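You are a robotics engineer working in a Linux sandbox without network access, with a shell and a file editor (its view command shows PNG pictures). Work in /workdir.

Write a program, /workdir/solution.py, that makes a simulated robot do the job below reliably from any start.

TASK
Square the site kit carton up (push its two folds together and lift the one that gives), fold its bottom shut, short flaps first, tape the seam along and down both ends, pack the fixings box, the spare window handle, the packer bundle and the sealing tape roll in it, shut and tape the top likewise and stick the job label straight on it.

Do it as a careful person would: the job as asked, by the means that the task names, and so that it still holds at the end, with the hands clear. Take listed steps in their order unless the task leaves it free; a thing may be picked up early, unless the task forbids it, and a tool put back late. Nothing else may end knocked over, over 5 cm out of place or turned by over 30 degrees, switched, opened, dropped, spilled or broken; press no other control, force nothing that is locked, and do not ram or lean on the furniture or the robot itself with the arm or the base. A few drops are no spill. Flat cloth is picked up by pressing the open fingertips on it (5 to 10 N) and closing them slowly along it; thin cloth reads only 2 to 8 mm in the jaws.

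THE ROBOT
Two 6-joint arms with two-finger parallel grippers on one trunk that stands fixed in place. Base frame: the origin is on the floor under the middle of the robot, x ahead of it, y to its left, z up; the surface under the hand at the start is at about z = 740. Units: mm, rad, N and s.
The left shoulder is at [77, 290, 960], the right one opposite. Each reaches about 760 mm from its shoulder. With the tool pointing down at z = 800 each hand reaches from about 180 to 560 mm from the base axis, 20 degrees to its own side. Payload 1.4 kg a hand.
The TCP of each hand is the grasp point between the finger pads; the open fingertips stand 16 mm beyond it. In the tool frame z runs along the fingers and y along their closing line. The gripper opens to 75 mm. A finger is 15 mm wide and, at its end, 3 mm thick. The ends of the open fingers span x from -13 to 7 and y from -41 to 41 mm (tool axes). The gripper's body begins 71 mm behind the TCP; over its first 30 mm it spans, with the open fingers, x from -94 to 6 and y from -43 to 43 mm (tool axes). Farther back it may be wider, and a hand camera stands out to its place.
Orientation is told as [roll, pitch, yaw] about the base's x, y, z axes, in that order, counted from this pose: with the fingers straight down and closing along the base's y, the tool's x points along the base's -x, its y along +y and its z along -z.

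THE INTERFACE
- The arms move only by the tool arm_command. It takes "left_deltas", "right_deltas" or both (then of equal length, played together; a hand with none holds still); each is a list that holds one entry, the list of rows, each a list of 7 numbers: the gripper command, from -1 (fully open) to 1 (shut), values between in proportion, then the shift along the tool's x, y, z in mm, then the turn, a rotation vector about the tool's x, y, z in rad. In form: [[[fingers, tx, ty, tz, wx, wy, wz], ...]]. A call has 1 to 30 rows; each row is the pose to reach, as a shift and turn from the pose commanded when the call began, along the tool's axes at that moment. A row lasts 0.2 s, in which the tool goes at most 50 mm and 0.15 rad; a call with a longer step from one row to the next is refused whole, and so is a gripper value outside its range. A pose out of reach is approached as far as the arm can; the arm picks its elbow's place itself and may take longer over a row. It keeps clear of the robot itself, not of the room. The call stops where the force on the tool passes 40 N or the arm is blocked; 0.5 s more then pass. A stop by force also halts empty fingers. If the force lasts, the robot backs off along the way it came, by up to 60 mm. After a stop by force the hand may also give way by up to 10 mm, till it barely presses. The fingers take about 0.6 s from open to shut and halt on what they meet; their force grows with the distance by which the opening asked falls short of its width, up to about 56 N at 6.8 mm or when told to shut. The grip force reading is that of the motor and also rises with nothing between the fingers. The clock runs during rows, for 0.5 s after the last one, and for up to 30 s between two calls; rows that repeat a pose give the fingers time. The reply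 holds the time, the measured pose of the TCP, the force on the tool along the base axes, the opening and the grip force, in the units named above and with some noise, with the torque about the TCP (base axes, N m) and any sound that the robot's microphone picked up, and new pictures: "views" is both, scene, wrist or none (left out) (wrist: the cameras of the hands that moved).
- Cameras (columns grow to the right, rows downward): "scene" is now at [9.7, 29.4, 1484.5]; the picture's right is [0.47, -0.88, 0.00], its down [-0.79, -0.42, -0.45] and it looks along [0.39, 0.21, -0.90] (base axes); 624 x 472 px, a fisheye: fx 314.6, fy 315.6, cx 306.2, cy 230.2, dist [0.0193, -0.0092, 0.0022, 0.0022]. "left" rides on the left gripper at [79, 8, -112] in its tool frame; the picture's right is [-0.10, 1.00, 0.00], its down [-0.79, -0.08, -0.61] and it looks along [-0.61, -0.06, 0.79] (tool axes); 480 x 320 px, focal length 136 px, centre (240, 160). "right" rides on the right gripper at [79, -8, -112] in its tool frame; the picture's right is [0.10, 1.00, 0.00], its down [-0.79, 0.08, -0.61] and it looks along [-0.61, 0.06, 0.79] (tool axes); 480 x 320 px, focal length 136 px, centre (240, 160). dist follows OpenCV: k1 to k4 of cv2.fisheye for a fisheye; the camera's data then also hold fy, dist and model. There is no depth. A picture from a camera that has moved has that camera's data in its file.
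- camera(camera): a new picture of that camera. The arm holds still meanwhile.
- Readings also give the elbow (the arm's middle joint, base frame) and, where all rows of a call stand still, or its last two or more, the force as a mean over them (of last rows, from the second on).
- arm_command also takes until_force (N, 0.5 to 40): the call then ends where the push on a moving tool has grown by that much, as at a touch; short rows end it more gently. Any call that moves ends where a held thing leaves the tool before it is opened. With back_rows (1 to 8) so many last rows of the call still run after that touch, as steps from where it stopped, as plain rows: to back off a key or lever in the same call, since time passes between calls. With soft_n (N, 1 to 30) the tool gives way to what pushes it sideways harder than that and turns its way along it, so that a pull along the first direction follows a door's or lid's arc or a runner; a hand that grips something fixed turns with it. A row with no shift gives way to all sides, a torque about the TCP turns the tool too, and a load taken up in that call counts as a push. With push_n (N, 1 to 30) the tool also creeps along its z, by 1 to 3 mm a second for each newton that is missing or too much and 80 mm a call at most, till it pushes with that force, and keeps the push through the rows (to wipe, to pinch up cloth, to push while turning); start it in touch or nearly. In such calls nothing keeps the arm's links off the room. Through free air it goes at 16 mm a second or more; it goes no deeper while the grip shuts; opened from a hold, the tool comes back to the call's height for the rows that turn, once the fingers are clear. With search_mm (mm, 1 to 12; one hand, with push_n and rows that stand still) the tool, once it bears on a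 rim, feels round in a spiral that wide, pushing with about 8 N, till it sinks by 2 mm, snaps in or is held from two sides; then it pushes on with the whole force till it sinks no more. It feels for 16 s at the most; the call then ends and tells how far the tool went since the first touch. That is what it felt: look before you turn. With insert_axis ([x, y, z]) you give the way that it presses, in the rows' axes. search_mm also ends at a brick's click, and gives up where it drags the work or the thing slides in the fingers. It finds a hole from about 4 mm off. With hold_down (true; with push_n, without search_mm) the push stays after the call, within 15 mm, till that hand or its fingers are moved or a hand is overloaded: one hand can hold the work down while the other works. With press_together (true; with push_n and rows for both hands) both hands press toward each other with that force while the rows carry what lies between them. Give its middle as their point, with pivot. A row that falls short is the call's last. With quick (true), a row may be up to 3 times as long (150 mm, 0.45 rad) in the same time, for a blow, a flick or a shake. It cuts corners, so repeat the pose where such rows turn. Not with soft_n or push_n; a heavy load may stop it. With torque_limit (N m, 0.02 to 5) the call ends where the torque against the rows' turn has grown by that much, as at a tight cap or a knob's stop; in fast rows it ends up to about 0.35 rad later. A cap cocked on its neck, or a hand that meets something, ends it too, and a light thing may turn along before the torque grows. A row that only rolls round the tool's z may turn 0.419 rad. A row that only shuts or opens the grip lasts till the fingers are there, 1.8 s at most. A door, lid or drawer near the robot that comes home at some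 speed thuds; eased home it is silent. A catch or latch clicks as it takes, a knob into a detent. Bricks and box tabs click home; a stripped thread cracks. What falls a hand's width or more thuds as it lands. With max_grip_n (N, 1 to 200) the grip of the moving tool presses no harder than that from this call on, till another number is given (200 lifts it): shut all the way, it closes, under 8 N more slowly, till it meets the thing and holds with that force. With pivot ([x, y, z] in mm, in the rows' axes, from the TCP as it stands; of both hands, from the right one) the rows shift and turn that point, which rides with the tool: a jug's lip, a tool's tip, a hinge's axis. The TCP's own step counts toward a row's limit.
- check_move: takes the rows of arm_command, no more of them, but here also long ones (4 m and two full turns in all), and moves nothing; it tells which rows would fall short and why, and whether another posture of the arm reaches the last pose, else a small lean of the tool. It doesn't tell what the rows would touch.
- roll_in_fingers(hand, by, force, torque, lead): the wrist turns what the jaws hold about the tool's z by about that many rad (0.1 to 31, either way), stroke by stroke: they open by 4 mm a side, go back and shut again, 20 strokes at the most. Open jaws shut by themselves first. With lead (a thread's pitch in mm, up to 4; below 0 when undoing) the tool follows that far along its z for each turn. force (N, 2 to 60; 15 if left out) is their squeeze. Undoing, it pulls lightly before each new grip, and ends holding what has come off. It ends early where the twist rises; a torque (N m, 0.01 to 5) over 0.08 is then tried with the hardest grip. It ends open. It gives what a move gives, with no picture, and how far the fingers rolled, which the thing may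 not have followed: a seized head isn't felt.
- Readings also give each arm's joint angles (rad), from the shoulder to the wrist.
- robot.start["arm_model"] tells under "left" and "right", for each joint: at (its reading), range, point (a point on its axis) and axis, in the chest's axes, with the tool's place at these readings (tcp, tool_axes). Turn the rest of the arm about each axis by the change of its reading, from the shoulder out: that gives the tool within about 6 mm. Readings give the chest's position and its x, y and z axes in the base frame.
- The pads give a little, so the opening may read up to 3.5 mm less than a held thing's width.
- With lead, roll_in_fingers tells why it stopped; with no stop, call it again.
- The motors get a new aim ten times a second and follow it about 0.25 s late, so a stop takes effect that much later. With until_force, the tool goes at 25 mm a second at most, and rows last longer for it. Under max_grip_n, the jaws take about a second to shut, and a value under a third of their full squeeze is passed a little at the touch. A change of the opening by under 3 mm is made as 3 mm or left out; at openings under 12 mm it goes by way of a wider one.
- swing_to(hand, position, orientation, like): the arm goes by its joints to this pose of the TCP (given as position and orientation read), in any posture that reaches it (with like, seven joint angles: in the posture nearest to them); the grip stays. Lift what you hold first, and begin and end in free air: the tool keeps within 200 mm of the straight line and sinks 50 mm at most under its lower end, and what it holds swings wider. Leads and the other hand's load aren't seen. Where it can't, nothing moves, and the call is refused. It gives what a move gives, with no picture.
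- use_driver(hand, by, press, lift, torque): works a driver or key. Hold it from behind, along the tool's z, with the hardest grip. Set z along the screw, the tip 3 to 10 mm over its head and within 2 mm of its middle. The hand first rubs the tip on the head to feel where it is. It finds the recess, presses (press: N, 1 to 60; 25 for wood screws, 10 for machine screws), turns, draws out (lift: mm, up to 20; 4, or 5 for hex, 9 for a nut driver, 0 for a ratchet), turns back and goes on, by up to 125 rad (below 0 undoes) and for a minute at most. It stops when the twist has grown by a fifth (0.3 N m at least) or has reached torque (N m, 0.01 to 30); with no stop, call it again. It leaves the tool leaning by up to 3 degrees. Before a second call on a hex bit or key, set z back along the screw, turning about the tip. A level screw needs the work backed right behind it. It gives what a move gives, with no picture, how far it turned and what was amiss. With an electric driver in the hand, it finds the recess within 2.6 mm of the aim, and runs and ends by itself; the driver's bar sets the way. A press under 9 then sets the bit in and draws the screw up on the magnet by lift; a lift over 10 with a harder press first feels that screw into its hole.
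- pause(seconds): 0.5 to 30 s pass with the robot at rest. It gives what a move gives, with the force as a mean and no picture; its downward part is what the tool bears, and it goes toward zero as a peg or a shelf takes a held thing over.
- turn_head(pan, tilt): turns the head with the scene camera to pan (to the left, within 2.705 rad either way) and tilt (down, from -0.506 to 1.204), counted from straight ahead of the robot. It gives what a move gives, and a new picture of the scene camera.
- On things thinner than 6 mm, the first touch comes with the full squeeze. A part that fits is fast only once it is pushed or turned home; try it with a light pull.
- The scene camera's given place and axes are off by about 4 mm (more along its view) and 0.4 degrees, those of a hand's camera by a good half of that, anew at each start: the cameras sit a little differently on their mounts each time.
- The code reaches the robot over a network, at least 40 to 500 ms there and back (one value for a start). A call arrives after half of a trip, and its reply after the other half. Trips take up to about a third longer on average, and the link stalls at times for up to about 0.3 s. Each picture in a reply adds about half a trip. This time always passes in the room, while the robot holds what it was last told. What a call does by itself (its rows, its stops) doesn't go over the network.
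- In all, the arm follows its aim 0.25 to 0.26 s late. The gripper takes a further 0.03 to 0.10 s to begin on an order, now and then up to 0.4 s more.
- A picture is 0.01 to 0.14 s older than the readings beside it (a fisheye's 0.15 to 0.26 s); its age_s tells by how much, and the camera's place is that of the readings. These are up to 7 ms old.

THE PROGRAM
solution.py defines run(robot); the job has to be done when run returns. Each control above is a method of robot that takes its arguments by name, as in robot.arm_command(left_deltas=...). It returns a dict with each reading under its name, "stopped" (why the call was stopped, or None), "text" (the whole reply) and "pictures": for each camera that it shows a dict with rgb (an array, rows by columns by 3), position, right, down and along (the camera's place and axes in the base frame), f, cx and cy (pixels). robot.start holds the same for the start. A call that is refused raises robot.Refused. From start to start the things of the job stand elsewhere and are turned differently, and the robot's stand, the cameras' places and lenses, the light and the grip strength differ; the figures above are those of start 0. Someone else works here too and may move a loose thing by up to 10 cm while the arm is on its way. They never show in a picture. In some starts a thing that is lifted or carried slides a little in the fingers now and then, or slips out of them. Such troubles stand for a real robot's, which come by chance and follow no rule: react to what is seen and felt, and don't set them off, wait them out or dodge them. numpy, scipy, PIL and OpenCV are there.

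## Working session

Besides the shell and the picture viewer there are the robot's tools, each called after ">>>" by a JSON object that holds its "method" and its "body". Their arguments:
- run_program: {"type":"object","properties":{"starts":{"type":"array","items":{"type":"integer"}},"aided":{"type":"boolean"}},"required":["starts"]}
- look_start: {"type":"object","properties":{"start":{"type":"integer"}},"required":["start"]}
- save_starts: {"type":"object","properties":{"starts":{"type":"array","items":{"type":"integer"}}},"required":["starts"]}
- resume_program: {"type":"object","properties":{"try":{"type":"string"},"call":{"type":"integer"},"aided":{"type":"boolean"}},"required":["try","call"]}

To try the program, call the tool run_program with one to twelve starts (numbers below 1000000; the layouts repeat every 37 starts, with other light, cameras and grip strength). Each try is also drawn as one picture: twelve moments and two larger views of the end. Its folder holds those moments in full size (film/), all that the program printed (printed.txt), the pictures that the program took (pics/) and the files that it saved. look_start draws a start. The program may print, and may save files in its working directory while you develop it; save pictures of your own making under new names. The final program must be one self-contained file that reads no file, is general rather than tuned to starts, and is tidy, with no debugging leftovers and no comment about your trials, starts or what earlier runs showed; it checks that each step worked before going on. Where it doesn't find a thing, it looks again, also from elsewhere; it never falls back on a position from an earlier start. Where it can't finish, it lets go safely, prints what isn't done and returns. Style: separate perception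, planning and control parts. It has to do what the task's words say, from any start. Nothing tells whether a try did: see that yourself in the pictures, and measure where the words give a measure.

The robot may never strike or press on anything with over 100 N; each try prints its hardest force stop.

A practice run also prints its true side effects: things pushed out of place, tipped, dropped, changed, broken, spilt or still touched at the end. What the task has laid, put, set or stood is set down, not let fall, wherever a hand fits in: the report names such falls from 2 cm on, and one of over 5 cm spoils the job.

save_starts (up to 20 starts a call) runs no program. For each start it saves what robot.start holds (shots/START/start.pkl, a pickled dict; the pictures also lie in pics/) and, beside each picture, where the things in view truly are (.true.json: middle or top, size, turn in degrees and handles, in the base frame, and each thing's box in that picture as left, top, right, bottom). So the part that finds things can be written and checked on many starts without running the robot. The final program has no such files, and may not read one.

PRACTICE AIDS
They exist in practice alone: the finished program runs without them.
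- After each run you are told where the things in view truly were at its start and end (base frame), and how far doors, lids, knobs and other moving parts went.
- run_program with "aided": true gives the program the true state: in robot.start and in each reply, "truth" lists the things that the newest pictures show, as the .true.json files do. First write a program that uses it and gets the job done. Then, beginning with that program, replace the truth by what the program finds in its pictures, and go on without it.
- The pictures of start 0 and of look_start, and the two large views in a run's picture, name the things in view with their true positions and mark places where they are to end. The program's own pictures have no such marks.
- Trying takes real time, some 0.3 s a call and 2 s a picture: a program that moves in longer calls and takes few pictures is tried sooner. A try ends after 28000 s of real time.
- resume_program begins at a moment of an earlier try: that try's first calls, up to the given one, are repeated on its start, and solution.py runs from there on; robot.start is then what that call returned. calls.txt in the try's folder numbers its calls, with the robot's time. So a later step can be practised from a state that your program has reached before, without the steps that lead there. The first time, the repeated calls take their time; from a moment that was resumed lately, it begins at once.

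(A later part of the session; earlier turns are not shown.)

```bash
cd /workdir && cat prog/50_plan.py
```

```text
# --------------------------------------------------------------------------------------
# Planning: free ways, places and grasps
# --------------------------------------------------------------------------------------

def boxes_of(things):
    return [box for thing in things for box in thing.boxes()]


def bench_top(leeway=0.0):
    return [block(BASE, (190, -1200, TABLE - 200), (1200, 1200, TABLE - leeway))]


def clearance(hand, q, on_tool, boxes, other_arm=None):
    balls = arm_balls(hand, q, on_tool)
    gaps = [gap_to_boxes(balls, boxes), gap_to_body(hand, balls)]
    if other_arm is not None:
        gaps.append(gap_between_balls(balls, other_arm))
    return min(gaps)


def route(hand, start, goal, on_tool, boxes, other_arm, margin=30.0):
    """Joint angles to pass through on a free way from start to goal, or None."""
    def room(q):
        return clearance(hand, q, on_tool, boxes, other_arm)

    ends = [(q, room(q) - 3) for q in (start, goal)]

    def free(a, b):
        count = int(np.abs(b - a).max() / 0.05) + 2
        for t in sorted(np.linspace(0, 1, count), key=lambda t: abs(t - 0.5)):
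            q = a + (b - a) * t
            if room(q) < min(margin, *(gap + 40 * np.abs(q - end).max() for end, gap in ends)):
                return False
        return True

    def drawn_back(q, up, back):
        p, R = forward(hand, q)
        return np.clip(inverse(hand, Pose(p + up * UP - back * R[:, 2], R)), *(LIMITS + (0.05, -0.05)).T)

    if free(start, goal):
        return [goal]
    trees = [[[end]] for end in (start, goal)]
    for tree, end in zip(trees, (start, goal)):
        for up, back in ((50, 0), (0, 50), (120, 0), (60, 80), (200, 40)):
            if free(end, drawn_back(end, up, back)):
                tree.append([end, drawn_back(end, up, back)])
    for out, home in itertools.product(*trees):
        if free(out[-1], home[-1]):
            return out[1:] + home[::-1]
    chance = np.random.default_rng(0)
    for n in range(500):
        grown, other = trees[n % 2], trees[1 - n % 2]
        q = start + (goal - start) * chance.random() + chance.normal(size=6) * (0.25 + n / 800)
        way = min(grown, key=lambda way: np.linalg.norm(way[-1] - q))
        if joint_margin(q) > 0.05 and free(way[-1], q):
            grown.append(way + [q])
            for back in sorted(other, key=lambda way: np.linalg.norm(way[-1] - q))[:3]:
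                if free(q, back[-1]):
                    out, home = (grown[-1], back) if n % 2 == 0 else (back, grown[-1])
                    return out[1:] + home[::-1]
    return None


def viewpoints(hand):
    """Poses above the bench, in postures like those of the work, for calibrating a hand."""
    s = SIDE[hand]
    return [Pose(np.array([x, y * s, z]), about_z(yaw * s) @ about_y(-pitch) @ about_x(-lean * s)
                 @ TOOL_DOWN @ about_z(roll * s))
            for x, y, z, yaw, pitch, lean, roll in ((370, 330, 930, -70, 0, 0, 0),
                                                    (330, 150, 940, -10, -10, 0, 0),
                                                    (420, 60, 930, 10, 10, 45, -15),
                                                    (500, 130, 920, -20, 40, 0, -80),
                                                    (470, 200, 920, -10, 35, 0, 85))]


SHUT_HAND = hand_balls(0.0)


def merit(paths, boxes=(), on_tool=SHUT_HAND, room=25.0):
    """1 or more if the hands can follow their paths with ease, 0 or less if they can't."""
    postures, ease = [], math.inf
    for hand, path in paths.items():
        for aim in path:
            postures.append((hand, inverse(hand, aim.pose)))
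            ease = min(ease, joint_margin(postures[-1][1]) / 0.15)
            if ease <= 0:
                return ease
    return min(ease, *(clearance(hand, q, on_tool, boxes) / room for hand, q in postures))


def choose(options, merits, enough=1.0):
    """The first option whose merits are all enough, else the one whose worst merit is best."""
    best = Choice(0.0, None)
    for option in options:
        worst = math.inf
        for value in merits(option):
            worst = min(worst, value)
            if worst <= best.merit:
                break
        if worst > best.merit:
            best = Choice(worst, option)
        if best.merit >= enough:
            break
    return best


def first_good(choices, enough):
    return choose(choices, lambda choice: [choice.merit], enough).option or Choice(0.0, None)


def arms_apart(left, right):
    return min(gap_between_balls(*(arm_balls(hand, inverse(hand, aim.pose), SHUT_HAND)
                                   for hand, aim in zip(SIDE, aims))) for aims in zip(left, right))


def joined(*parts):
    return {hand: [aim for paths in parts for aim in paths.get(hand, ())] for hand in SIDE}


def carried(thing, grasp):
    """The balls of a thing as they ride on a tool that holds it."""
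    return carried_by(seen_from(grasp, BASE), thing.moved(Spot(0, 0, 0)).balls() - (0, 0, TABLE, 0))


def squaring_paths(flat):
    def aim(hand, angle):
        return opening_up(hand, flat.frame, FLAT_FOLDS[hand] - 15 * SIDE[hand] * X * (angle == 0), angle)
    return both(aim, (0, 30, 60, 100, 120, 143))


def hold_path(hand, hold):
    return ([swinging(hand, hold, share) for share in (0.7, 0, 0.5, 1)]
            + [beside(hand, hold), beside(hand, hold, True)])


def fit_hold(hold, boxes):
    """The hold with the pitch that suits each hand best."""
    def merits(hand):
        return lambda pitch: [merit({hand: hold_path(hand, hold._replace(pitches={hand: pitch}))},
                                    boxes, room=15)]

    pitches = {}
    for hand in SIDE:
        tried = (45, 30, 60, 15, 75) if hold.sweep else (65, 50, 80, 35, 95, 20, 110)
        pitches[hand] = choose(tried, merits(hand))
        if pitches[hand].option is None:
            return Choice(0.0, None)
    return Choice(min(choice.merit for choice in pitches.values()),
                  hold._replace(pitches={hand: choice.option for hand, choice in pitches.items()}))


def fit_flap_hold(carton, spot, boxes):
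    def merits(hold):
        aims = [by_the_flap(hold, share) for share in (0, 1, 0.2, 0.35, 0.5, 0.7)]
        yield 2 * merit({"left": aims + [by_the_flap(hold, 0, 55), by_the_flap(hold, 1, 60)]}, boxes)

    return choose((FlapHold(carton, spot, turn, slant) for slant in (0, 8, 16, 24, 30)
                   for turn in (30, 15, 42, 0, 52)), merits)


def short_flap_paths(carton):
    return both(lambda hand, angle: on_short_flap(hand, carton, angle, gap=20 * (angle == 0)), (0, 70, OVERBEND[carton.kind]))


def long_flap_paths(carton):
    return joined(both(lambda hand, angle: on_long_flap(hand, carton, angle, gap=25 * (angle < 30)), (20, 50, 90)),
                  {"left": [astride_seam(carton, 70), astride_seam(carton), beside_seam(carton)]})


def taping_paths(carton):
    end, top = TO_END + ROLLER_RADIUS, CARD + ROLLER_RADIUS
    return {"right": [with_roller(carton, (x, 0, z), slope) for x, z, slope in (
        (end + 25, top + 15, 85), (end + 25, top - 60, 88), (78, top, 84), (0, top, 60),
        (-55, top, 43), (-end - 20, top, 43), (-end, top - 60, 43), (-end, top - 60, 62))]}


def label_paths(pinch, feeder):
    frame = label_frame(feeder)
    return {pinch.hand: [pinching(pinch, frame, *LABEL_PEEL[0], back=50)]
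            + [pinching(pinch, frame, *way) for way in LABEL_PEEL[::3]]}


def laying_paths(pinch, carton):
    target, other = compose(rim(carton), pinch.place), OTHER[pinch.hand]
    return {pinch.hand: [pinching(pinch, target, *LABEL_LAY[0]), pinching(pinch, target, *LABEL_LAY[-1]),
                         pinching(pinch, target, *LABEL_LAY[-1], back=55)],
            other: [on_label(other, carton, target, x, 40) for x in (48, -48)]}


Transfer = namedtuple("Transfer", "hand thing grasp target")
Drag = namedtuple("Drag", "presses thing spot")
Shift = namedtuple("Shift", "hold landed")
ACROSS, ASLANT = Spot(410, -20, -90), Spot(400, -20, -60)  # for the first flaps, and on the way there
ALONG = Spot(435, -40, -19)  # for the other flaps and for the tape
OVER_FLAPS = TABLE + TO_SHUT_FACE + TO_FLAP_EDGES + 20


def grip_paths(hand, frame, grasp, height):
    pose = compose(frame, grasp)
    return {hand: [Aim(pose), Aim(above(pose, height))]}


def packing_merits(carton):
    for kind in CONTENTS:
        hand, walls = hand_balls(GRIPS[kind].width + 6), open_walls(carton)
        yield choose(itertools.product(grasps(kind), berths(carton, kind)), lambda way: [
            merit(grip_paths("left", way[1], way[0], OVER_FLAPS - way[1].p[2]), walls, hand, 7)]).merit


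def finger_room(thing):
    grip = GRIPS[thing.kind]
    middle, half = np.array([grip.xs[0], grip.y, 0.0]), np.array([30, grip.width / 2 + 24, 1])
    return block(thing.frame, middle - half, middle + half)


def alike(thing):
    """The thing, turned in each way that it looks the same."""
    step = {ROUND: 20, EITHER_END: 180}.get(thing.kind.yaws, 360)
    return [thing.moved(thing.spot._replace(yaw=thing.spot.yaw + turn)) for turn in range(0, 360, step)]


class Planner:
    """Chooses places, holds and grasps among the things as they were last seen."""

    def __init__(self, bench, things):
        self.bench, self.things = bench, things
        self.front, self.left = bench.spot.x - BENCH_DEPTH / 2, bench.spot.y + BENCH_WIDTH / 2

    def obstacles(self, *but):
        return boxes_of(thing for name, thing in self.things.items() if name not in but)

    def around(self, *but):
        return self.obstacles(*but) + bench_top(8)

    def grid(self, xs, ys, yaws, first):
        spots = [Spot(*spot) for spot in itertools.product(xs, ys, yaws)]
        return sorted(spots, key=lambda spot: apart(spot, first) + 2 * abs(spot.yaw - first.yaw))

    def standing_room(self, thing, room=30.0, inside=95.0):
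        """Merit of a place: well within the bench's edge and clear of the other things."""
        own = thing.boxes()
        gaps = [gap_on_bench(a, b) for a in own for b in self.obstacles(thing.kind.name)
                if apart(a.centre, b.centre) < math.hypot(*a.half[:2]) + math.hypot(*b.half[:2]) + 2 * room]
        if thing.kind in CONTENTS:
            footing = 1 - overhang(self.bench, np.vstack([corners(box) for box in own])).max() / 10
        else:
            footing = ramp(-overhang(self.bench, np.mean([box.centre for box in own], axis=0)), 40, inside)
        return min(footing, min(gaps, default=2 * room) / room)

    def transfer(self, thing, targets, options, walls=None, hands=tuple(SIDE)):
        """How to take a thing, with one of some grasps, to one of some frames."""
        around = self.around(thing.kind.name)
        there = walls + self.around(thing.kind.name, "carton") if walls else around
        width = GRIPS[thing.kind].width
        wide, narrow = hand_balls(min(width + 20, WIDE_OPEN)), hand_balls(width + 6)
        best = Choice(0.0, None)
        for grasp, hand in itertools.product(options, hands):
            pick = choose(alike(thing), lambda turned: [
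                merit(grip_paths(hand, turned.frame, grasp, HOVER), around, wide, 8)])
            if pick.merit > best.merit:
                place = choose(targets, lambda target: [merit(grip_paths(
                    hand, target, grasp, OVER_FLAPS - target.p[2] if walls else 45), there, narrow, 7)])
                if min(pick.merit, place.merit) > best.merit:
                    best = Choice(min(pick.merit, place.merit),
                                  Transfer(hand, pick.option, grasp, place.option))
            if best.merit >= 0.85:
                break
        return best

    def parking(self, thing, spots, suits=lambda parked: True, count=60):
        """A transfer to one of the first few spots that are free and that suit."""
        def free(parked):
            return (self.standing_room(parked, 14) >= 1 and all(
                gap_on_bench(finger_room(a), box) > 0 for other in others
                for a, b in ((parked, other), (other, parked)) if a.kind in GRIPS for box in b.boxes()))

        others = [other for other in self.things.values() if other.kind is not thing.kind]
        frames = (parked.frame for parked in map(thing.moved, spots) if free(parked) and suits(parked))
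        return self.transfer(thing, list(itertools.islice(frames, count)), grasps(thing.kind, True))

    def facing_left_arm(self, xs, ys, turn=0.0):
        return [Spot(x, y, bearing((x, y, 0) - shoulder("left")) / 2 + turn) for y in ys for x in xs]

    def store(self, thing):
        """Spots to the left of where the carton is worked on, from the bench's corner outwards."""
        spots = self.facing_left_arm(range(int(self.front) + 30, 590, 14), range(min(int(self.left) - 16, 400), 150, -7))
        return sorted((spot for spot in spots if not self.in_the_way(thing.moved(spot), 6)),
                      key=lambda spot: 0.6 * spot.x - spot.y)

    def in_the_way(self, thing, margin=0.0):
        nearest = min(solid.points[:, 1].min() for solid in thing.solids())
        return nearest < np.clip(self.left - 190, 130, 215) + margin

    def askew(self, thing):
        """How far the handle is turned from the only way round that it can be packed."""
        wanted, = self.facing_left_arm(thing.spot[:1], thing.spot[1:2])
        return wrap(thing.spot.yaw - wanted.yaw) if thing.kind is HANDLE else 0.0

    def clearing(self):
        """The next transfer or drag that makes room for the work, or None if there is none."""
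        def away(thing):
            return apart(thing.spot, shoulder("left"))

        def ways():
            for thing in strays:
                yield self.parking(thing, self.store(thing), count=120)
            for thing in (thing for thing in strays if away(thing) > 500 or abs(self.askew(thing)) > 85):
                spots = self.facing_left_arm(range(int(self.front) + 30, 480, 20), range(140, -41, -20),
                                             np.clip(self.askew(thing), -70, 70))
                yield self.parking(thing, spots, count=150)
                for aside in (40, 20, 0, -20, 60, -40) if away(thing) > 450 else ():
                    yield self.drag(thing, Spot(thing.spot.x - 110, thing.spot.y + aside, thing.spot.yaw))

        items = [self.things[kind.name] for kind in CONTENTS]
        strays = [thing for thing in items
                  if self.in_the_way(thing) or away(thing) > 570 or abs(self.askew(thing)) > 65]
        return first_good(ways(), 0.5).option

    def into_carton(self, thing):
        carton = self.things["carton"]
        return self.transfer(thing, berths(carton, thing.kind), grasps(thing.kind), open_walls(carton), ("left",))

    def packing(self, kind):
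        """The transfer of a thing into the carton, or else to where it can be taken better."""
        thing = self.things[kind.name]
        best = self.into_carton(thing)
        if best.merit < 0.35:
            spots = self.facing_left_arm(range(int(self.front) + 30, 500, 30),
                                         range(min(int(self.left) - 25, 400), 120, -30))
            nearer = self.parking(thing, spots, lambda parked: self.into_carton(parked).merit > best.merit + 0.2, 4)
            best = nearer if nearer.option else best
        return best.option_or("no way is found to pack the " + kind.name)

    def to_hand(self, gun):
        return merit(grip_paths("right", gun.frame, TAPING_GRASP, HOVER), self.around(GUN.name), hand_balls(47), 10)

    def gun_to_hand(self):
        """A transfer that lays the gun so that it can be taken for taping."""
        spots = [Spot(x, y, bearing((x, y, 0) - shoulder("right")) + turn)
                 for x in range(int(self.front) + 50, 520, 25) for y in range(-700, -359, 25)
                 for turn in (75, 90, 105)]
        spots.sort(key=lambda spot: apart(spot, self.things[GUN.name].spot) + spot.y)
        return self.parking(self.things[GUN.name], spots, lambda gun: self.to_hand(gun) >= 1.3, 25)

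    def gun_home(self, home):
        """A transfer to the gun's own place, or as little short of it as the arm's reach demands."""
        gun, out = self.things[GUN.name], bearing(pose_of(home).p - shoulder("right"))
        turn = np.clip(wrap(out - home.yaw), -1, 1)
        spots = [Spot(*(pose_of(home).p - short * heading(out))[:2], home.yaw + 0.6 * short * turn)
                 for short in (0, 10, 20)]
        return self.transfer(gun, [pose_of(spot) for spot in spots], grasps(GUN, True), hands=("right",))

    def spot_for(self, thing, merits, spots):
        """Where the thing is now if that will do, else the first of the spots that suits well,
        even if the thing lands a little off it."""
        def robust(spot):
            yield from merits(thing.moved(spot))
            for off in ((7, 7, 3), (7, -7, -3), (-7, 0, 0)):
                yield from (value / 0.6 for value in merits(thing.moved(Spot(*np.add(spot, off)))))

        here = choose([thing], merits).merit
        if here >= 0.6:
            return thing.spot
        best = choose(spots, robust)
        if best.merit < 0.3:
            best = choose(spots, lambda spot: merits(thing.moved(spot)))
        if here > 0 and (best.merit < 1.6 * here or near(best.option, thing.spot, 14, 5)):
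            return thing.spot
        return best.option_or("no place suits the " + thing.kind.name)

    def carton_spots(self, yaws, first):
        xs = range(max(360, int(self.front) + 60), 520, 15)[:7]
        return self.grid(xs, range(-160, 161, 20), yaws, first)

    def squaring_spot(self, flat):
        boxes = self.obstacles("carton")

        def merits(there):
            ends = np.array([point(there.frame, *FLAT_FOLDS[hand] - 25 * SIDE[hand] * X) for hand in SIDE])
            yield -overhang(self.bench, ends).max() / 10
            yield merit(squaring_paths(there), boxes, room=15)
            yield self.standing_room(there._replace(angles=(125.0,)), 10)
            yield fit_flap_hold(there._replace(angles=(90.0,)), ASLANT, boxes).merit
            if there is not flat:
                yield self.drag(flat, there.spot).merit

        xs = [x for x in range(380, 520, 20) if x >= self.front + 55][:5]
        yaws = [flat.spot.yaw + wrap(yaw - flat.spot.yaw) for yaw in (-70, -80, -90, -100)]
        return self.spot_for(flat, merits, self.grid(xs, range(-200, 1, 25), yaws, flat.spot))

    def drag(self, thing, spot):
        """Which hands press where, and how pitched, to slide a thing to a spot."""
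        def path(press):
            return [pressing_on(press, way[k], up) for k, up in ((0, 40), (0, 0), (2, 0), (4, 0), (4, 40))]

        def pressing(places):
            found = [choose((Press(hand, place, pitch, roll * SIDE[hand]) for pitch in (10, 22, 34, 45, 55, 62)
                             for roll in (1, -1)), lambda press: [merit({hand: path(press)}, boxes, room=12)])
                     for hand, place in places.items()]
            worst = min(choice.merit for choice in found)
            if worst > 0 and len(found) == 2:
                worst = min(worst, arms_apart(*(path(choice.option) for choice in found)) / 20)
            return Choice(worst, Drag([choice.option for choice in found], thing, spot))

        boxes = self.obstacles(thing.kind.name)
        way = [between(thing.spot, spot, share) for share in np.linspace(0, 1, 5)]
        free = min(self.standing_room(thing.moved(step), 10) for step in way[1:])
        if free < min(self.standing_room(thing, 10), 0.5) - 0.1:
            return Choice(0.0, None)
        return first_good(map(pressing, press_places(thing, spot)), 1.0)

    def shift(self, hold_to, landings, merits=lambda landed: ()):
        """The best of some ways for the carton to land, with the hold that takes it there."""
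        def all_merits(landed):
            yield self.standing_room(landed)
            yield fit_hold(hold_to(landed.spot), boxes).merit
            yield from merits(landed)

        boxes = self.around("carton")
        best = choose(landings, all_merits)
        return best._replace(option=best.option and Shift(
            fit_hold(hold_to(best.option.spot), boxes).option, best.option))

    def stand_up(self, lying):
        """Stands the carton where its first flaps can be folded, or else on the way there."""
        def landing(wanted, merits):
            def all_merits(landed):
                yield from merits(landed)
                yield self.by_flap(lying, landed).merit

            spots = self.carton_spots((wanted.yaw, wanted.yaw + 10), wanted)[:120]
            return choose((Thing(UPSIDE_DOWN, spot, OPEN) for spot in spots), all_merits)

        ways = (ACROSS, self.short_flap_merits), (ASLANT, lambda landed: [self.standing_room(landed)])
        best = first_good(itertools.starmap(landing, ways), 0.8)
        return self.by_flap(lying, best.option_or("no place is found to stand the carton"))

    def by_flap(self, carton, landed):
        best = fit_flap_hold(carton, landed.spot, self.obstacles("carton"))
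        return best._replace(option=best.option and Shift(best.option, landed))

    def carry(self, carton, spot):
        """The first of one or two shifts that take the standing carton to a spot."""
        def straight(start):
            return self.shift(functools.partial(carrying, start, by_ends=False), [start.moved(spot)])

        if carton.kind is UPSIDE_DOWN and max(carton.angles[2:]) < 15:
            best = self.by_flap(carton, carton.moved(spot))
            if best.merit >= 0.5:
                return best
        best = straight(carton)
        halfway = between(carton.spot, spot, 0.5)
        by_ends = carton.spot.yaw < -50
        if best.merit < 0.5:
            stops = self.carton_spots((-38, -46, -54) if by_ends else (halfway.yaw,), halfway)[:120]
            best = max(best, self.shift(functools.partial(carrying, carton, by_ends=by_ends),
                                        map(carton.moved, stops), lambda stop: [straight(stop).merit]),
                       key=lambda choice: choice.merit)
        return best

    def short_flap_merits(self, carton):
        yield self.standing_room(carton, inside=68.0)
        yield merit(short_flap_paths(carton), self.around("carton"))

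    def crease(self, carton, side):
        def merits(crease):
            ways = (0, 55), (0, 0), (CREASED, 0), (CREASE_REST, 55)
            yield merit({crease.hand: [creasing(crease, carton, *way) for way in ways]}, self.around("carton"))

        hands = ("right", "left")[::side]
        return choose((Crease(hand, side, turn) for turn in (20, 35, 50) for hand in hands), merits)

    def folding_spot(self, carton):
        def merits(there):
            yield from self.short_flap_merits(there)
            if there is not carton and carton.kind is UPSIDE_DOWN:
                yield self.by_flap(carton, there).merit

        if carton.kind is UPRIGHT:
            return self.spot_for(carton, merits, self.carton_spots((-14, -19, -24), ALONG))
        return self.spot_for(carton, merits, self.carton_spots((-80, -90, -98), ACROSS))

    def taping_spot(self, carton):
        gun = np.vstack([carried(Thing(GUN, carton.spot), TAPING_GRASP), hand_balls(GRIPS[GUN].width)])

        def merits(carton):
            yield self.standing_room(carton, inside=80.0)
            yield merit(long_flap_paths(carton), self.around("carton"))
            yield from (self.crease(carton, side).merit for side in uncreased(carton))
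            yield merit(taping_paths(carton), self.around("carton", GUN.name), gun, 18)

        return self.spot_for(carton, merits, self.carton_spots((-14, -19, -24, -30), ALONG))

    def packing_spot(self, carton):
        def merits(carton):
            yield self.standing_room(carton, 40, 62.0)
            yield from packing_merits(carton)

        return self.spot_for(carton, merits, self.carton_spots((-20,), carton.spot))

    def tipping_spot(self, carton):
        def merits(there):
            yield self.standing_room(there)
            yield fit_hold(tipping_on_end(there, there.spot), self.around("carton")).merit

        return self.spot_for(carton, merits, self.carton_spots((-12, 0), carton.spot))

    def tip_on_end(self, carton):
        spot = self.tipping_spot(carton)
        if spot != carton.spot:
            return self.carry(carton, spot)
        spots = self.carton_spots((-12, 0), Spot(420, carton.spot.y / 2, -12))[:90]
        return self.shift(functools.partial(tipping_on_end, carton), (Thing(ON_END, spot) for spot in spots),
                          lambda on_end: [fit_hold(tipping_upright(on_end, on_end.spot), self.around("carton")).merit])

    def tip_upright(self, carton):
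        spots = self.carton_spots((-20, -10, 0), Spot(400, carton.spot.y, -20))[:90]
        return self.shift(functools.partial(tipping_upright, carton),
                          (Thing(UPRIGHT, spot, OPEN) for spot in spots))

    def labelling(self, carton):
        feeder, fixed = self.things[FEEDER.name], self.around("carton")
        around = boxes_of([carton, self.things[LEAFLET.name]]) + bench_top(8)

        def merits(pinch):
            yield merit(laying_paths(pinch, carton), fixed, room=15)
            yield merit(label_paths(pinch, feeder), around, hand_balls(30), 15)

        return choose((Pinch(hand, turn, roll, place)
                       for turn in (0, -15, 15, -30, 30, -45, 45, -60, 60) for hand in SIDE
                       for roll in (1, -1) for place in LABEL_PLACES), merits)

    def labelling_spot(self, carton):
        def merits(carton):
            yield self.standing_room(carton, 15)
            yield self.labelling(carton).merit

        return self.spot_for(carton, merits, self.carton_spots((-25, 0), carton.spot)[::3])
```

```bash
cd /workdir && cat prog/30_things.py prog/90_dev.py prog/95_exp.py; cat tmp/h3.py tmp/h4.py n.sh
```

```text
# --------------------------------------------------------------------------------------
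# Models of the things
# --------------------------------------------------------------------------------------

Solid = namedtuple("Solid", "colour points")  # convex
Kind = namedtuple("Kind", "name build yaws")  # build(*angles) gives its solids

ANY_WAY, EITHER_END, ROUND, FACING = range(-180, 180, 10), range(-110, 70, 10), (0,), (-6, 0, 6)

LENGTH, WIDTH, HEIGHT, FLAP, CARD = 220.0, 150.0, 96.0, 74.5, 3.5
SHORT_HINGE = 44.0  # above the middle of the walls
FEEDER_HEIGHT = 75.0
LABEL_LENGTH, LABEL_WIDTH = 114.0, 76.0


def prism(colour, outline, low, high):
    return Solid(colour, np.array([(x, y, z) for x, y in outline for z in (low, high)], float))


def cuboid(colour, xs, ys, zs):
    return prism(colour, list(itertools.product(xs, ys)), *zs)


def drum(colour, x, y, radius, zs):
    outline = [(x + radius * cos(a), y + radius * sin(a)) for a in range(0, 360, 20)]
    return prism(colour, outline, *zs)


def rigid(name, yaws, *solids):
    return Kind(name, lambda: solids, yaws)


def folds(angle):
    """The four folds of the lying carton, from the one that stays to the one that gives."""
    rise = WIDTH * np.array([cos(angle), 0.0, sin(angle)])
    stays, below = np.array([-LENGTH / 2, 0, CARD]), np.array([LENGTH / 2, 0, CARD])
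    return stays, stays + rise, below, below + rise


def lying_carton(angle):
    outward = np.array([(-1, 0, -1), (-1, 0, 1), (1, 0, -1), (1, 0, 1)]) * [sin(angle), 0, 1] * CARD
    return [Solid("warm", np.array([fold + (0, end * (HEIGHT / 2 + FLAP), 0)
                                    for fold in folds(angle) + outward for end in (-1, 1)]))]


def flap_axes(end, angle):
    """Along a flap and out of its outer face; the flap stands on the wall that faces `end`."""
    return cos(angle) * UP - sin(angle) * end, cos(angle) * end + sin(angle) * UP


def standing_carton(middle, *angles):
    """Walls with their middle at that height; flaps on the +x, -x, +y and -y wall."""
    solids = [cuboid("warm", (-TO_END, TO_END), (-TO_SIDE, TO_SIDE), (0, middle + HEIGHT / 2))]
    for facing, angle in zip((0, 180, 90, 270), angles):
        end, across = heading(facing), heading(facing + 90)
        out, up, wide = ((LENGTH / 2, SHORT_HINGE, WIDTH / 2 - 2) if facing % 180 == 0
                         else (WIDTH / 2, HEIGHT / 2, LENGTH / 2))
        along, face = flap_axes(end, angle)
        hinge = out * end + (middle + up) * UP
        solids.append(Solid("warm", hinge + (CORNERS + (1, 0, 1))
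                            @ np.array([FLAP / 2 * along, wide * across, CARD / 2 * face])))
    return solids


TO_FLAP_EDGES, TO_SHUT_FACE = HEIGHT / 2 + FLAP + 1.5, HEIGHT / 2 + CARD  # from the walls' middle
TO_END, TO_SIDE = LENGTH / 2 + CARD, WIDTH / 2 + CARD
LYING = Kind("carton", lying_carton, ANY_WAY)
UPSIDE_DOWN = Kind("carton", functools.partial(standing_carton, TO_FLAP_EDGES), EITHER_END)
ON_END = rigid("carton", range(-90, 90, 10),
               cuboid("warm", (-TO_FLAP_EDGES, TO_SHUT_FACE), (-TO_SIDE, TO_SIDE), (0, 2 * TO_END)))
UPRIGHT = Kind("carton", functools.partial(standing_carton, TO_SHUT_FACE), EITHER_END)
WALL_MIDDLE = {UPSIDE_DOWN: TO_FLAP_EDGES, UPRIGHT: TO_SHUT_FACE}
OPEN, SHUT = (0.0,) * 4, (90.0,) * 4

FIXINGS = rigid("fixings box", EITHER_END, cuboid("warm", (-55, 55), (-25, 25), (0, 32)))
HANDLE = rigid("window handle", ANY_WAY,
               cuboid("warm", (-71, -7), (10, 20), (0, 18)),
               cuboid("warm", (-46, -31), (-6, 10), (2, 16)),
               prism("warm", [(-48, -5), (-47, -19), (60, -11), (71, -5), (58, 1)], 0, 18))
BUNDLE = rigid("packer bundle", EITHER_END, cuboid("green", (-50, 50), (-14.5, 14.5), (0, 24)))
ROLL = rigid("sealing tape roll", ROUND, drum("dark", 0, 0, 27, (0, 20)))
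CONTENTS = (FIXINGS, HANDLE, BUNDLE, ROLL)
GUN = rigid("tape gun", ANY_WAY,
            cuboid("red", (-153, -28), (-28, -5), (14, 44)),
            drum("warm", 31.5, 7, 55, (5, 55)),
            drum("dark", 141.5, -50.5, 12, (4, 56)))
FEEDER = rigid("label feeder", ANY_WAY,
               cuboid("dark", (-23, 84), (-59, 59), (0, FEEDER_HEIGHT - 1)),
               cuboid("white", (-LABEL_LENGTH / 2, LABEL_LENGTH / 2),
                      (-LABEL_WIDTH / 2, LABEL_WIDTH / 2), (FEEDER_HEIGHT - 1, FEEDER_HEIGHT)))
LEAFLET = rigid("leaflet", FACING,
                cuboid("white", (-96, 96), (-210, 210), (0, 3)),
                Solid("white", np.array([(x + thick, y, z) for x, z in ((-96, 0), (40, 265))
                                         for y in (-210, 210) for thick in (0, 4)], float)))
BENCH_DEPTH, BENCH_WIDTH = 691.0, 1329.0
BENCH = rigid("bench", FACING, cuboid("bench", (-BENCH_DEPTH / 2, BENCH_DEPTH / 2),
                                   (-BENCH_WIDTH / 2, BENCH_WIDTH / 2), (-0.1, 0)))


class Thing(namedtuple("Thing", "kind spot angles", defaults=[()])):
    """A thing at its place on the bench, with the angles of its folds if it has any."""

    @property
    def frame(self):
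        return pose_of(self.spot)

    def solids(self):
        p, R = self.frame
        return [Solid(colour, p + points @ R.T) for colour, points in self.kind.build(*self.angles)]

    def boxes(self):
        return [block(self.frame, points.min(0), points.max(0))
                for _, points in self.kind.build(*self.angles)]

    def balls(self):
        return np.vstack([fill(box, 25.0) for box in self.boxes()])

    def moved(self, spot):
        return self._replace(spot=spot)


def rim(carton):
    """The frame in the middle of a standing carton, at the height of its long flaps' hinges."""
    return pose_of(carton.spot, TABLE + WALL_MIDDLE[carton.kind] + HEIGHT / 2)


def uncreased(carton):
    """The sides whose long flaps still stand straight."""
    return [side for side, angle in zip((1, -1), carton.angles[2:]) if angle < 11]


def refolded(thing):
    """The thing with its folds at other angles that they may have taken."""
    if thing.kind is LYING:
        return [thing._replace(angles=(angle,)) for angle in (2.0, 30.0, 60.0, 90.0)]
    pairs = [*itertools.product((0.0, 25.0, 53.0), repeat=2), SHUT[2:]]
    return [thing._replace(angles=(*thing.angles[:2], *pair)) for pair in pairs if thing.angles]


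def open_walls(carton):
    """The walls of the upright carton with their open flaps, as boxes."""
    top = TO_SHUT_FACE + TO_FLAP_EDGES
    return [block(carton.frame, s * np.array(low), s * np.array(high) + top * UP) for s in (-1, 1)
            for low, high in (((LENGTH / 2, -TO_SIDE, 0), (TO_END, TO_SIDE, 0)),
                              ((-TO_END, WIDTH / 2, 0), (TO_END, TO_SIDE, 0)))]


def overhang(bench, points):
    """How far points lie beyond the bench's green top; below 0 inside it."""
    local = np.abs((points - bench.frame.p) @ bench.frame.R)
    return np.maximum(local[..., 0] - BENCH_DEPTH / 2, local[..., 1] - BENCH_WIDTH / 2)
import pickle, traceback, time
np.set_printoptions(precision=1, suppress=True, linewidth=170)
ALLKINDS={k:v for k,v in list(globals().items()) if isinstance(v,Kind)}
def plain(x):
    if isinstance(x,Kind): return ('#kind',[k for k,v in ALLKINDS.items() if v is x][0])
    if isinstance(x,tuple) and hasattr(x,'_fields'): return ('#nt',type(x).__name__,[plain(v) for v in x])
    if isinstance(x,Camera): return ('#cam',plain(x.pose),x.focal,x.centre,x.distortion)
    if isinstance(x,dict): return {k:plain(v) for k,v in x.items() if k not in ('pictures','robot','arms','eyes','skills','arm_model','text')}
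    if isinstance(x,(list,tuple)): return type(x)(plain(v) for v in x)
    return x
def fancy(x):
    if isinstance(x,tuple) and len(x) and isinstance(x[0],str) and x[0][:1]=='#':
        if x[0]=='#kind': return ALLKINDS[x[1]]
        if x[0]=='#cam': return Camera(fancy(x[1]),*x[2:])
        return globals()[x[1]](*[fancy(v) for v in x[2]])
    if isinstance(x,dict): return {k:fancy(v) for k,v in x.items()}
    if isinstance(x,(list,tuple)): return type(x)(fancy(v) for v in x)
    return x
class Spy:
    def __init__(s,robot): s.r=robot; s.start=robot.start; s.Refused=robot.Refused; s.n=0; s.T={}; s.calls=[]; s.pics=[]; s.notes=[]; s.job=None; s.raw=None
    def __getattr__(s,name):
        def call(**k):
            r=getattr(s.r,name)(**k); s.n+=1; s.raw=r
            for t in r.get('truth') or []: s.T[t['name'].replace('site kit carton ','')]=t
            if 'left_position' in r:
                import sys; f=sys._getframe(1); st=[]
                while f: st.append('%s:%d'%(f.f_code.co_name,f.f_lineno)); f=f.f_back
                s.calls.append(dict(told=s.job and plain(dict(s.job.arms.told)),n=s.n,name=name,stack=st[:8],reply=plain({a:b for a,b in r.items() if a!='truth'})))
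            return r
        return call
SPY=None
def note(*a):
    SPY.notes.append('#%d '%SPY.n+' '.join('%.2f'%x if isinstance(x,float) else str(x) for x in a))
def say(*a): note(*a); print(SPY.notes[-1])
_take=Eyes.take
def take(self,name):
    p,g=_take(self,name); j=SPY.job
    flush()
    SPY.pics.append(dict(n=SPY.n,cam=name,png=cv2.imencode('.png',np.asarray(SPY.raw['pictures'][name]['rgb'],np.uint8),[cv2.IMWRITE_PNG_COMPRESSION,1])[1],picture=p,given=plain(g),things=plain(j.things),bench=plain(j.bench),truth=SPY.raw.get('truth'),step=SPY.step,q={h:self.arms.joints(h) for h in SIDE},read=plain({h:self.arms.read(h) for h in SIDE}),cal=plain(self.arms.calibration)))
    return p,g
Eyes.take=take
def state(job): return plain(dict(job=vars(job),A=vars(job.arms),E=vars(job.eyes),n=SPY.n,T=SPY.T))
def flush():
    while SPY.pics:
        e=SPY.pics.pop()
        with open('pics.bin','ab') as f: pickle.dump(dict(e,picture=None,camera=plain(e['picture'].camera),balls=e['picture'].arms,tint=e['picture'].tint),f)
def dump():
    flush(); pickle.dump(dict(calls=SPY.calls,notes=SPY.notes),open('log.pkl','wb')); open('notes.txt','w').write('\n'.join(SPY.notes)+'\n')
def run(robot):
    global SPY
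    SPY=Spy(robot); job=SPY.job=Job(SPY); at=None; SPY.step=''
    if RESUME:
        d=fancy(pickle.loads(RESUME)); vars(job).update(d['job']); vars(job.arms).update(d['A']); vars(job.eyes).update(d['E']); SPY.n=d['n']; SPY.T=d['T']; at=d['at']
    try:
        for k,(name,step) in enumerate(dev_steps(job)):
            if at is not None and k<=at: continue
            SPY.step=name; t0=time.process_time(); job.attempt(step,TRIES); note('== %d %s'%(k,name),'cpu',time.process_time()-t0,'clock',job.arms.reply['clock'])
            try: pickle.dump(dict(state(job),at=k),open('ck_%d.pkl'%k,'wb'))
            except Exception as e: say('no checkpoint',repr(e))
            if STOP is not None and k>=STOP: break
        say('ended after',k,name)
    except Exception as e:
        say('FAILED in',k,name,repr(e)); note(traceback.format_exc()); print(traceback.format_exc().splitlines()[-3])
    finally: dump()
TRIES=4
def dev_steps(job): return job.steps()
_follow=Skills.follow
def follow(self,paths,step=6.0,stay=0):
    n=max(len(p) for p in paths.values())
    if SPY.step not in FILM or n<7 or n>15: return _follow(self,paths,step,stay)
    for k in range(0,n,2):
        m=_follow(self,{h:p[min(k,len(p)-1):k+2] for h,p in paths.items()},step,stay if k>=n-2 else 0)
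        SPY.job.eyes.take('scene')
    return m
Skills.follow=follow
FILM=[]
_go=Taping.go
def go(self,*a,**k):
    _go(self,*a,**k)
    SPY.k=SPY.k+1 if 'k' in vars(SPY) else 1
    if SNAP and SPY.k%SNAP==0: SPY.job.eyes.take('scene')
Taping.go=go
SNAP=6

_bend=Skills.bend_flaps
def bend(self,on_flap,*a):
    f=self.follow; k=[0]
    def fo(*a,**kw):
        r=f(*a,**kw); k[0]+=1
        if BSNAP and k[0]%BSNAP==0: SPY.job.eyes.take('scene')
        return r
    self.follow=fo
    try: return _bend(self,on_flap,*a)
    finally: del self.follow
Skills.bend_flaps=bend
BSNAP=3
exec(open('/workdir/tmp/h2.py').read())
_s=open('/workdir/prog/90_dev.py').read(); exec(_s[:_s.index('class Spy')])
def note(*a): pass
say=print
def RUN(r): return sorted(glob.glob('/workdir/runs/%s*'%r))[-1]
class Lazy(dict):
    def __missing__(s,k): return cv2.imdecode(s['png'],1) if k=='rgb' else None
def PICS(r):
    import os
    if not os.path.exists(RUN(r)+'/pics.bin'): return LOG(r)['pics']
    o=[]; f=open(RUN(r)+'/pics.bin','rb')
    while f.peek(1): o.append(Lazy(pickle.load(f)))
    return o
def P3(e):
    p=Picture(e['rgb'],fancy(e['camera']),e['balls'],e['tint'],fancy(e['bench'])); return p
def TT(e): return {t['name'].replace('site kit carton ',''):t for t in e['truth'] or []}
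def CK(r,k): return fancy(pickle.load(open(RUN(r)+'/ck_%d.pkl'%k,'rb')))
exec(open('/workdir/tmp/h3.py').read())
LAY=fancy(pickle.load(open('/workdir/tmp/lay.pkl','rb')))
COL=dict(warm=(220,160,100),red=(230,40,40),green=(30,170,60),dark=(50,50,60),white=(250,250,250),bench=(150,175,165))
def top(things,bench,title='',mm=4.0,extra=()):
    im=np.full((int(1000/mm),int(1500/mm),3),90,np.uint8)
    px=lambda P:np.stack([(600-P[...,1])/mm,(1000-P[...,0])/mm],-1).round().astype(np.int32)
    for t in [bench,*things]:
        for c,P in t.solids(): cv2.fillConvexPoly(im,cv2.convexHull(px(P)),COL[c])
        if t.kind is LYING: cv2.circle(im,tuple(px(point(t.frame,-110,-100,0))),3,(0,0,255),-1)
    for t in extra:
        for c,P in t.solids(): cv2.polylines(im,[cv2.convexHull(px(P))],True,(0,0,255))
    for h in SIDE: cv2.circle(im,tuple(px(shoulder(h))),3,(0,0,0),-1); cv2.circle(im,tuple(px(shoulder(h))),int(600/mm),(120,120,120),1)
    return text(im,title)
def jm(paths): return min(joint_margin(inverse(h,a.pose)) for h,p in paths.items() for a in p)
def show(name,paths):
    for h,p in paths.items():
        o=''
        for a in p:
            q=inverse(h,a.pose); m=np.r_[q-LIMITS[:,0],LIMITS[:,1]-q]; k=m.argmin(); o+=' %3d%s'%(100*m[k],'%d%s'%(k%6+1,'-+'[k//6]) and ('/%d%s'%(k%6+1,'-+'[k//6]) if m[k]<.2 else ''))
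        print('%-8s %s'%(name,h[0]),o)
#!/bin/sh
# n.sh RUN [grep -v pattern]: the notes
cat $(ls -d /workdir/runs/$1* | tail -1)/notes.txt | grep -v "${2:- look }" | sed 's/array//g; s/\.0\([],]\)/\1/g; s/[{}'"'"']//g; s/  */ /g' | grep '^#' | cut -c1-${3:-150}
```

```bash
cd /workdir && ls runs/077_start196 | head -40; cat runs/077_start196/printed.txt | tail -20; cat tmp/pl.py
```

```text
calls.txt
ck_0.pkl
ck_1.pkl
ck_2.pkl
ck_3.pkl
ck_4.pkl
ck_5.pkl
film
film.png
log.pkl
notes.txt
pics
pics.bin
printed.txt
solution.py
#338 TROUBLE stopped in row 14 (right hand): the held thing left the tool; the commanded pose is now the measured one
#341 TROUBLE the left hand falls short: row 2 (row 2: joint 4 at its end (1 is at the shoulder); short by 23.0 mm and 0.035 rad)
#361 TROUBLE the tape gun is not in the jaws
#385 TROUBLE stopped in row 3 (right hand): the held thing left the tool; the commanded pose is now the measured one
#385 FAILED in 6 tape the bottom Trouble('stopped in row 3 (right hand): the held thing left the tool; the commanded pose is now the measured one')
  File "solution.py", line 2693, in attempt
exec(open('/workdir/tmp/h4.py').read())
def f(s): return '%3.0f,%4.0f,%3.0f'%tuple(s)
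import os; SHORT=os.environ.get('SHORT')
LAST=[1]; _sf=Planner.spot_for
def sf(self,thing,merits,spots):
    r=_sf(self,thing,merits,spots); LAST[0]=min(merits(thing if r==thing.spot else thing.moved(r))); return r
Planner.spot_for=sf
def go(n):
    L=LAY[n]; T=dict(L['things']); P=Planner(L['bench'],T); o='%2d fr%3.0f F %s'%(n,P.front,f(T['carton'].spot)); t0=time.process_time(); tm=[]; ims=[]
    def tk():
        nonlocal t0; t=time.process_time(); tm.append(t-t0); t0=t
    def carry(c,pick):
        nonlocal o
        for k in range(3):
            s=pick(c)
            if s==c.spot:
                if LAST[0]<0.6: o+=' !!%.1f'%LAST[0]
                return c
            m,sh=P.carry(c,s); o+=' >%s%s(%.1f)'%('F' if sh and isinstance(sh.hold,FlapHold) else '',f(sh.landed.spot) if sh else f(s),m)
            if not sh: raise Trouble('carry')
            c=sh.landed
        raise Trouble('loop')
    try:
        def do(tr):
            nonlocal o
            if isinstance(tr,Drag): o+=' DRAG'+tr.presses[0].hand[0]; T[tr.thing.kind.name]=tr.thing.moved(tr.spot); return
            k=tr.thing.kind; o+=' %s%s'%(k.name[0],'R' if tr.hand=='right' and k is not GUN else '')+'(%.0f/%.0f)'%(math.degrees(math.acos(-tr.grasp.R[2,2])),abs(math.degrees(math.asin(tr.grasp.R[2,1]))))
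            if tr.target.p[2]>TABLE+1: del T[k.name]
            else: T[k.name]=Thing(k,Spot(*tr.target.p[:2],bearing(tr.target.R[:,0])))
        for k in range(10):
            tr=P.clearing()
            if not tr: break
            do(tr)
        o+=''.join(' LEFT '+k.name for k in CONTENTS if P.in_the_way(T[k.name])); tk(); ims.append(top(T.values(),L['bench'],str(n),6.0))
        if SHORT=='2': return o,ims
        c=T['carton']; s=P.squaring_spot(c); tk(); o+=' !!%.1f'%LAST[0] if LAST[0]<0.6 else ''
        if s!=c.spot: d=P.drag(c,s); o+=' drag %s(%.1f %s)'%(f(s),d.merit,[(p.pitch,p.roll) for p in d.option.presses])
        m,sh=P.stand_up(Thing(LYING,s,(90.,))); tk(); c=sh.landed; o+=' up %s(%.1f %d/%d)'%(f(c.spot),m,sh.hold.turn,sh.hold.slant)
        c=carry(c,P.folding_spot); o+=' T'
        c=carry(c._replace(angles=(85,85,0,0)),P.taping_spot); tk(); T['carton']=c; home=T[GUN.name].spot
        if SHORT: return o+' t '+' '.join('%.0f'%x for x in tm),ims
        m,tr=P.gun_to_hand(); do(tr); o+='%s(%.1f)'%(f(T[GUN.name].spot),m); tk()
        o+=' E'; c=carry(c._replace(angles=SHUT),P.tipping_spot); m,sh=P.tip_on_end(c); c=sh.landed; o+=' end %s(%.1f)'%(f(c.spot),m)
        m,sh=P.tip_upright(c); c=sh.landed; o+=' upr %s(%.1f)'%(f(c.spot),m); tk()
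        o+=' P'; c=carry(c,P.packing_spot); tk(); T['carton']=c
        for k in CONTENTS:
            for j in range(3):
                if k.name in T: o+=' %.1f'%P.into_carton(T[k.name]).merit; do(P.packing(k))
        tk(); o+=' S'; c=carry(c,P.folding_spot); o+=' T'; c=carry(c._replace(angles=(85,85,0,0)),P.taping_spot); tk()
        T['carton']=c; m,tr=P.gun_home(home); do(tr); o+=' L'; c=carry(c._replace(angles=SHUT),P.labelling_spot); m,p=P.labelling(c); o+=' %s %d(%.1f)'%(p.hand[0],p.turn,m); tk()
    except Exception as e: o+=' FAIL %r'%e
    return o+' t '+' '.join('%.0f'%x for x in tm),ims
if __name__=='__main__':
    from multiprocessing import Pool
    with Pool(2) as p:
        I=[]
        for o,i in p.imap(go,[int(a) for a in sys.argv[1:]] or range(37)): print(o,flush=True); I+=i
        save(I,5)
```

```bash
cd /workdir && cat prog/10_geometry.py | grep -n "^def \|^class \|^[A-Z_, ]* = " ; cat prog/20_arm.py
```

```text
5:X, Y, UP = np.eye(3)
6:TOOL_DOWN = np.diag([-1.0, 1.0, -1.0])
7:CORNERS = np.array(list(itertools.product((-1.0, 1.0), repeat=3)))
14:def sin(degrees):
18:def cos(degrees):
22:def wrap(degrees, period=360.0):
26:def cross(a, b):
31:def unit(v):
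35:def heading(degrees):
39:def bearing(v):
43:def about_z(degrees):
47:def about_x(degrees):
52:def about_y(degrees):
57:def rotation(vector):
61:def turn_between(a, b):
66:def tool_axes(along, closing):
73:def leaning(x, y):
78:def pose_of(spot, z=TABLE):
82:def spot_of(frame):
86:def point(frame, *local):
90:def compose(frame, local):
94:def seen_from(frame, pose):
98:def raised(pose, height):
102:def blend(a, b, t):
106:def between(a, b, t):
110:def apart(a, b):
114:def near(a, b, distance, turn):
118:def block(frame, low, high):
124:def corners(box):
128:def fill(box, radius):
137:def gap_to_boxes(balls, boxes):
147:def gap_between_balls(a, b):
151:def gap_on_bench(a, b):
# --------------------------------------------------------------------------------------
# Model of the robot
# --------------------------------------------------------------------------------------

SIDE = {"left": 1.0, "right": -1.0}
OTHER = {"left": "right", "right": "left"}
LIMITS = np.array([[-2.583, 3.019], [-1.536, 2.059], [0.45, 3.054],
                   [-1.536, 1.536], [0.035, 3.107], [-2.059, 2.059]])
STIFFNESS = np.array([80.0, 80.0, 80.0, 10.0, 10.0, 10.0])  # N m per rad
UPPER_ARM, FOREARM, ELBOW_OFFSET, WRIST_LINK = 264.0, 245.0, 60.0, 74.0
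WRIST_TO_TCP = np.array([44.0, 0.0, 166.3])
FINGERTIP = np.array([-3.0, 0.0, 16.0])
WIDE_OPEN = 75.0
FRICTION = np.array([10.0, 22.0, 20.0, 18.0, 14.0, 10.0])  # the joints' dead bands, in mrad


def shoulder(hand):
    return np.array([60.0, 300.0 * SIDE[hand], 960.0])


def inverse(hand, pose):
    """Joint angles for a pose; the elbow's angle passes its limit if the pose is too far off."""
    x, z = pose.R[:, 0], pose.R[:, 2]
    wrist = pose.p - pose.R @ WRIST_TO_TCP - shoulder(hand)
    swing = math.atan2(wrist[1], wrist[0])
    out = np.array([math.cos(swing), math.sin(swing), 0.0])
    aside = math.asin(max(-1.0, min(1.0, z[1] * out[0] - z[0] * out[1])))
    pitch = math.atan2(-z[2], z @ out)
    if pitch < -2:
        pitch += 2 * math.pi
    r = math.hypot(wrist[0], wrist[1]) - 20.0 - WRIST_LINK * math.cos(pitch)
    h = wrist[2] + WRIST_LINK * math.sin(pitch)
    a, b = UPPER_ARM, math.hypot(FOREARM, ELBOW_OFFSET)
    d = min(max(math.hypot(r, h), 20.0), a + b - 0.01)
    lift = math.atan2(r, h) - math.acos((a * a + d * d - b * b) / (2 * a * d))
    elbow = (math.pi - math.acos((a * a + b * b - d * d) / (2 * a * b))
             + math.atan2(ELBOW_OFFSET, FOREARM))
    flex = pitch - (lift + elbow - math.pi / 2)
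    elbow -= max(0.0, math.hypot(r, h) - d) / 200
    unrolled = -math.sin(pitch) * out - math.cos(pitch) * UP
    roll = math.atan2(cross(unrolled, x) @ z, unrolled @ x)
    s = SIDE[hand]
    return np.array([-s * swing, lift, elbow, flex, math.pi / 2 + s * aside, -s * roll])


def chain(hand, q):
    """The tool's pose, and a point on and the direction of each joint's axis."""
    s = SIDE[hand]
    out = np.array([math.cos(q[0]), -s * math.sin(q[0]), 0.0])
    across = np.array([-out[1], out[0], 0.0])

    def way(pitch):
        return math.cos(pitch) * out - math.sin(pitch) * UP

    fore = q[1] + q[2] - math.pi / 2
    pitch, aside, roll = fore + q[3], s * (q[4] - math.pi / 2), -s * q[5]
    root = shoulder(hand) + 20.0 * out
    elbow = root + UPPER_ARM * way(q[1] - math.pi / 2)
    flexor = elbow + FOREARM * way(fore) + ELBOW_OFFSET * way(fore - math.pi / 2)
    wrist = flexor + WRIST_LINK * way(pitch)
    z = math.cos(aside) * way(pitch) + math.sin(aside) * across
    unrolled = way(pitch + math.pi / 2)
    x = math.cos(roll) * unrolled + math.sin(roll) * cross(z, unrolled)
    R = np.array([x, cross(z, x), z]).T
    points = np.array([shoulder(hand), root, elbow, flexor, wrist, wrist])
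    axes = np.array([-s * UP, across, across, across, -s * unrolled, -s * z])
    return Pose(wrist + R @ WRIST_TO_TCP, R), points, axes


def resting(hand):
    return Pose(np.array([130.0, 570.0 * SIDE[hand], 1010.0]), about_z(75 * SIDE[hand]) @ TOOL_DOWN)


def forward(hand, q):
    return chain(hand, q)[0]


def joint_margin(q):
    return float(np.minimum(q - LIMITS[:, 0], LIMITS[:, 1] - q).min())


def within_limits(q):
    return np.clip(q, LIMITS[:, 0] + 0.015, LIMITS[:, 1] - 0.015)


def reachable(hand, pose):
    """The pose itself, or a near one that keeps inside the joints' limits."""
    q = inverse(hand, pose)
    return pose if joint_margin(q) > 0.01 else forward(hand, within_limits(q))


def give(hand, q, at):
    """How far each joint gives way, per newton along each axis, when the tool pushes at a point."""
    _, points, axes = chain(hand, q)
    return np.cross(axes, at - points) / 1000 / STIFFNESS[:, None]


class Calibration(namedtuple("Calibration", "joints shift mount")):
    """What has to be added to an arm's joint readings, to its place and to its camera's pose."""

    SPREAD = np.array([0.03] * 6 + [6.0, 5.0, 3.0] + [2.0] * 3 + [0.004] * 3)

    @classmethod
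    def of(cls, values):
        return cls(values[:6], values[6:9], Pose(values[9:12], rotation(values[12:])))

    def tool(self, hand, q):
        p, R = forward(hand, q + self.joints)
        return Pose(p + self.shift, R)

    def readings(self, hand, pose):
        return inverse(hand, Pose(pose.p - self.shift, pose.R)) - self.joints


FINGER_BALLS = np.array([(-3, 1, 11, 5), (-8, 2, 4, 6), (1, 2, 2, 5), (-13, 3, -8, 9), (-2, 3, -9, 8),
                         (-22, 5, -22, 12), (-6, 5, -23, 11), (-42, 8, -38, 15), (-10, 8, -42, 15),
                         (-70, 8, -56, 14)], float)
PALM_BALLS = np.array([(x, y, -80, 22) for x in (-16, -44, -72) for y in (-21, 21)]
                      + [(-44, 0, z, 31) for z in (-115, -140, -165)]
                      + [(90, 0, -120, 16), (62, 0, -118, 7), (38, 0, -116, 7), (14, 0, -114, 9)],
                      float)


def hand_balls(opening):
    finger = FINGER_BALLS + [0, opening / 2, 0, 0]
    return np.vstack([finger, finger * [1, -1, 1, 1], PALM_BALLS])


def carried_by(pose, balls):
    return np.hstack([pose.p + balls[:, :3] @ pose.R.T, balls[:, 3:]])


def arm_balls(hand, q, on_tool):
    """Balls that fill the arm, after those that ride on its tool."""
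    pose, (_, root, elbow, flexor, wrist, _), axes = chain(hand, q)
    back, link = SIDE[hand] * axes[4], unit(wrist - flexor)
    offset = cross(unit(flexor - elbow), axes[1])
    balls = [(*wrist + back * d - link * e, r)
             for d, e, r in ((35, 0, 32), (60, 0, 31), (60, 35, 28), (35, 60, 30), (0, 74, 40))]
    balls += [(*elbow + (flexor - elbow) * t + offset * 30 * (1 - t), r)
              for t, r in zip(np.linspace(0, 0.85, 7), (58, 52, 42, 36, 34, 34, 34))]
    balls += [(*root + (elbow - root) * t, r)
              for t, r in zip(np.linspace(0.2, 0.85, 5), (45, 42, 42, 45, 52))]
    return np.vstack([carried_by(pose, on_tool), balls])


BASE = Pose(np.zeros(3), np.eye(3))
TRUNK = [block(BASE, (-80, -420, 860), (160, 420, 895)),
         block(BASE, (-80, -50, 890), (5, 50, 1550)),
         *(block(BASE, (-80, 245 * s, 790), (178, 420 * s, 900)) for s in SIDE.values())]


def gap_to_body(hand, balls):
    """Of an arm's balls from the trunk, and of its hand and wrist from its own shoulder."""
    joint = np.array([[*shoulder(hand) + 18 * X, 68.0]])
    return min(gap_to_boxes(balls[:-10], TRUNK), gap_between_balls(balls[:-12], joint))
```

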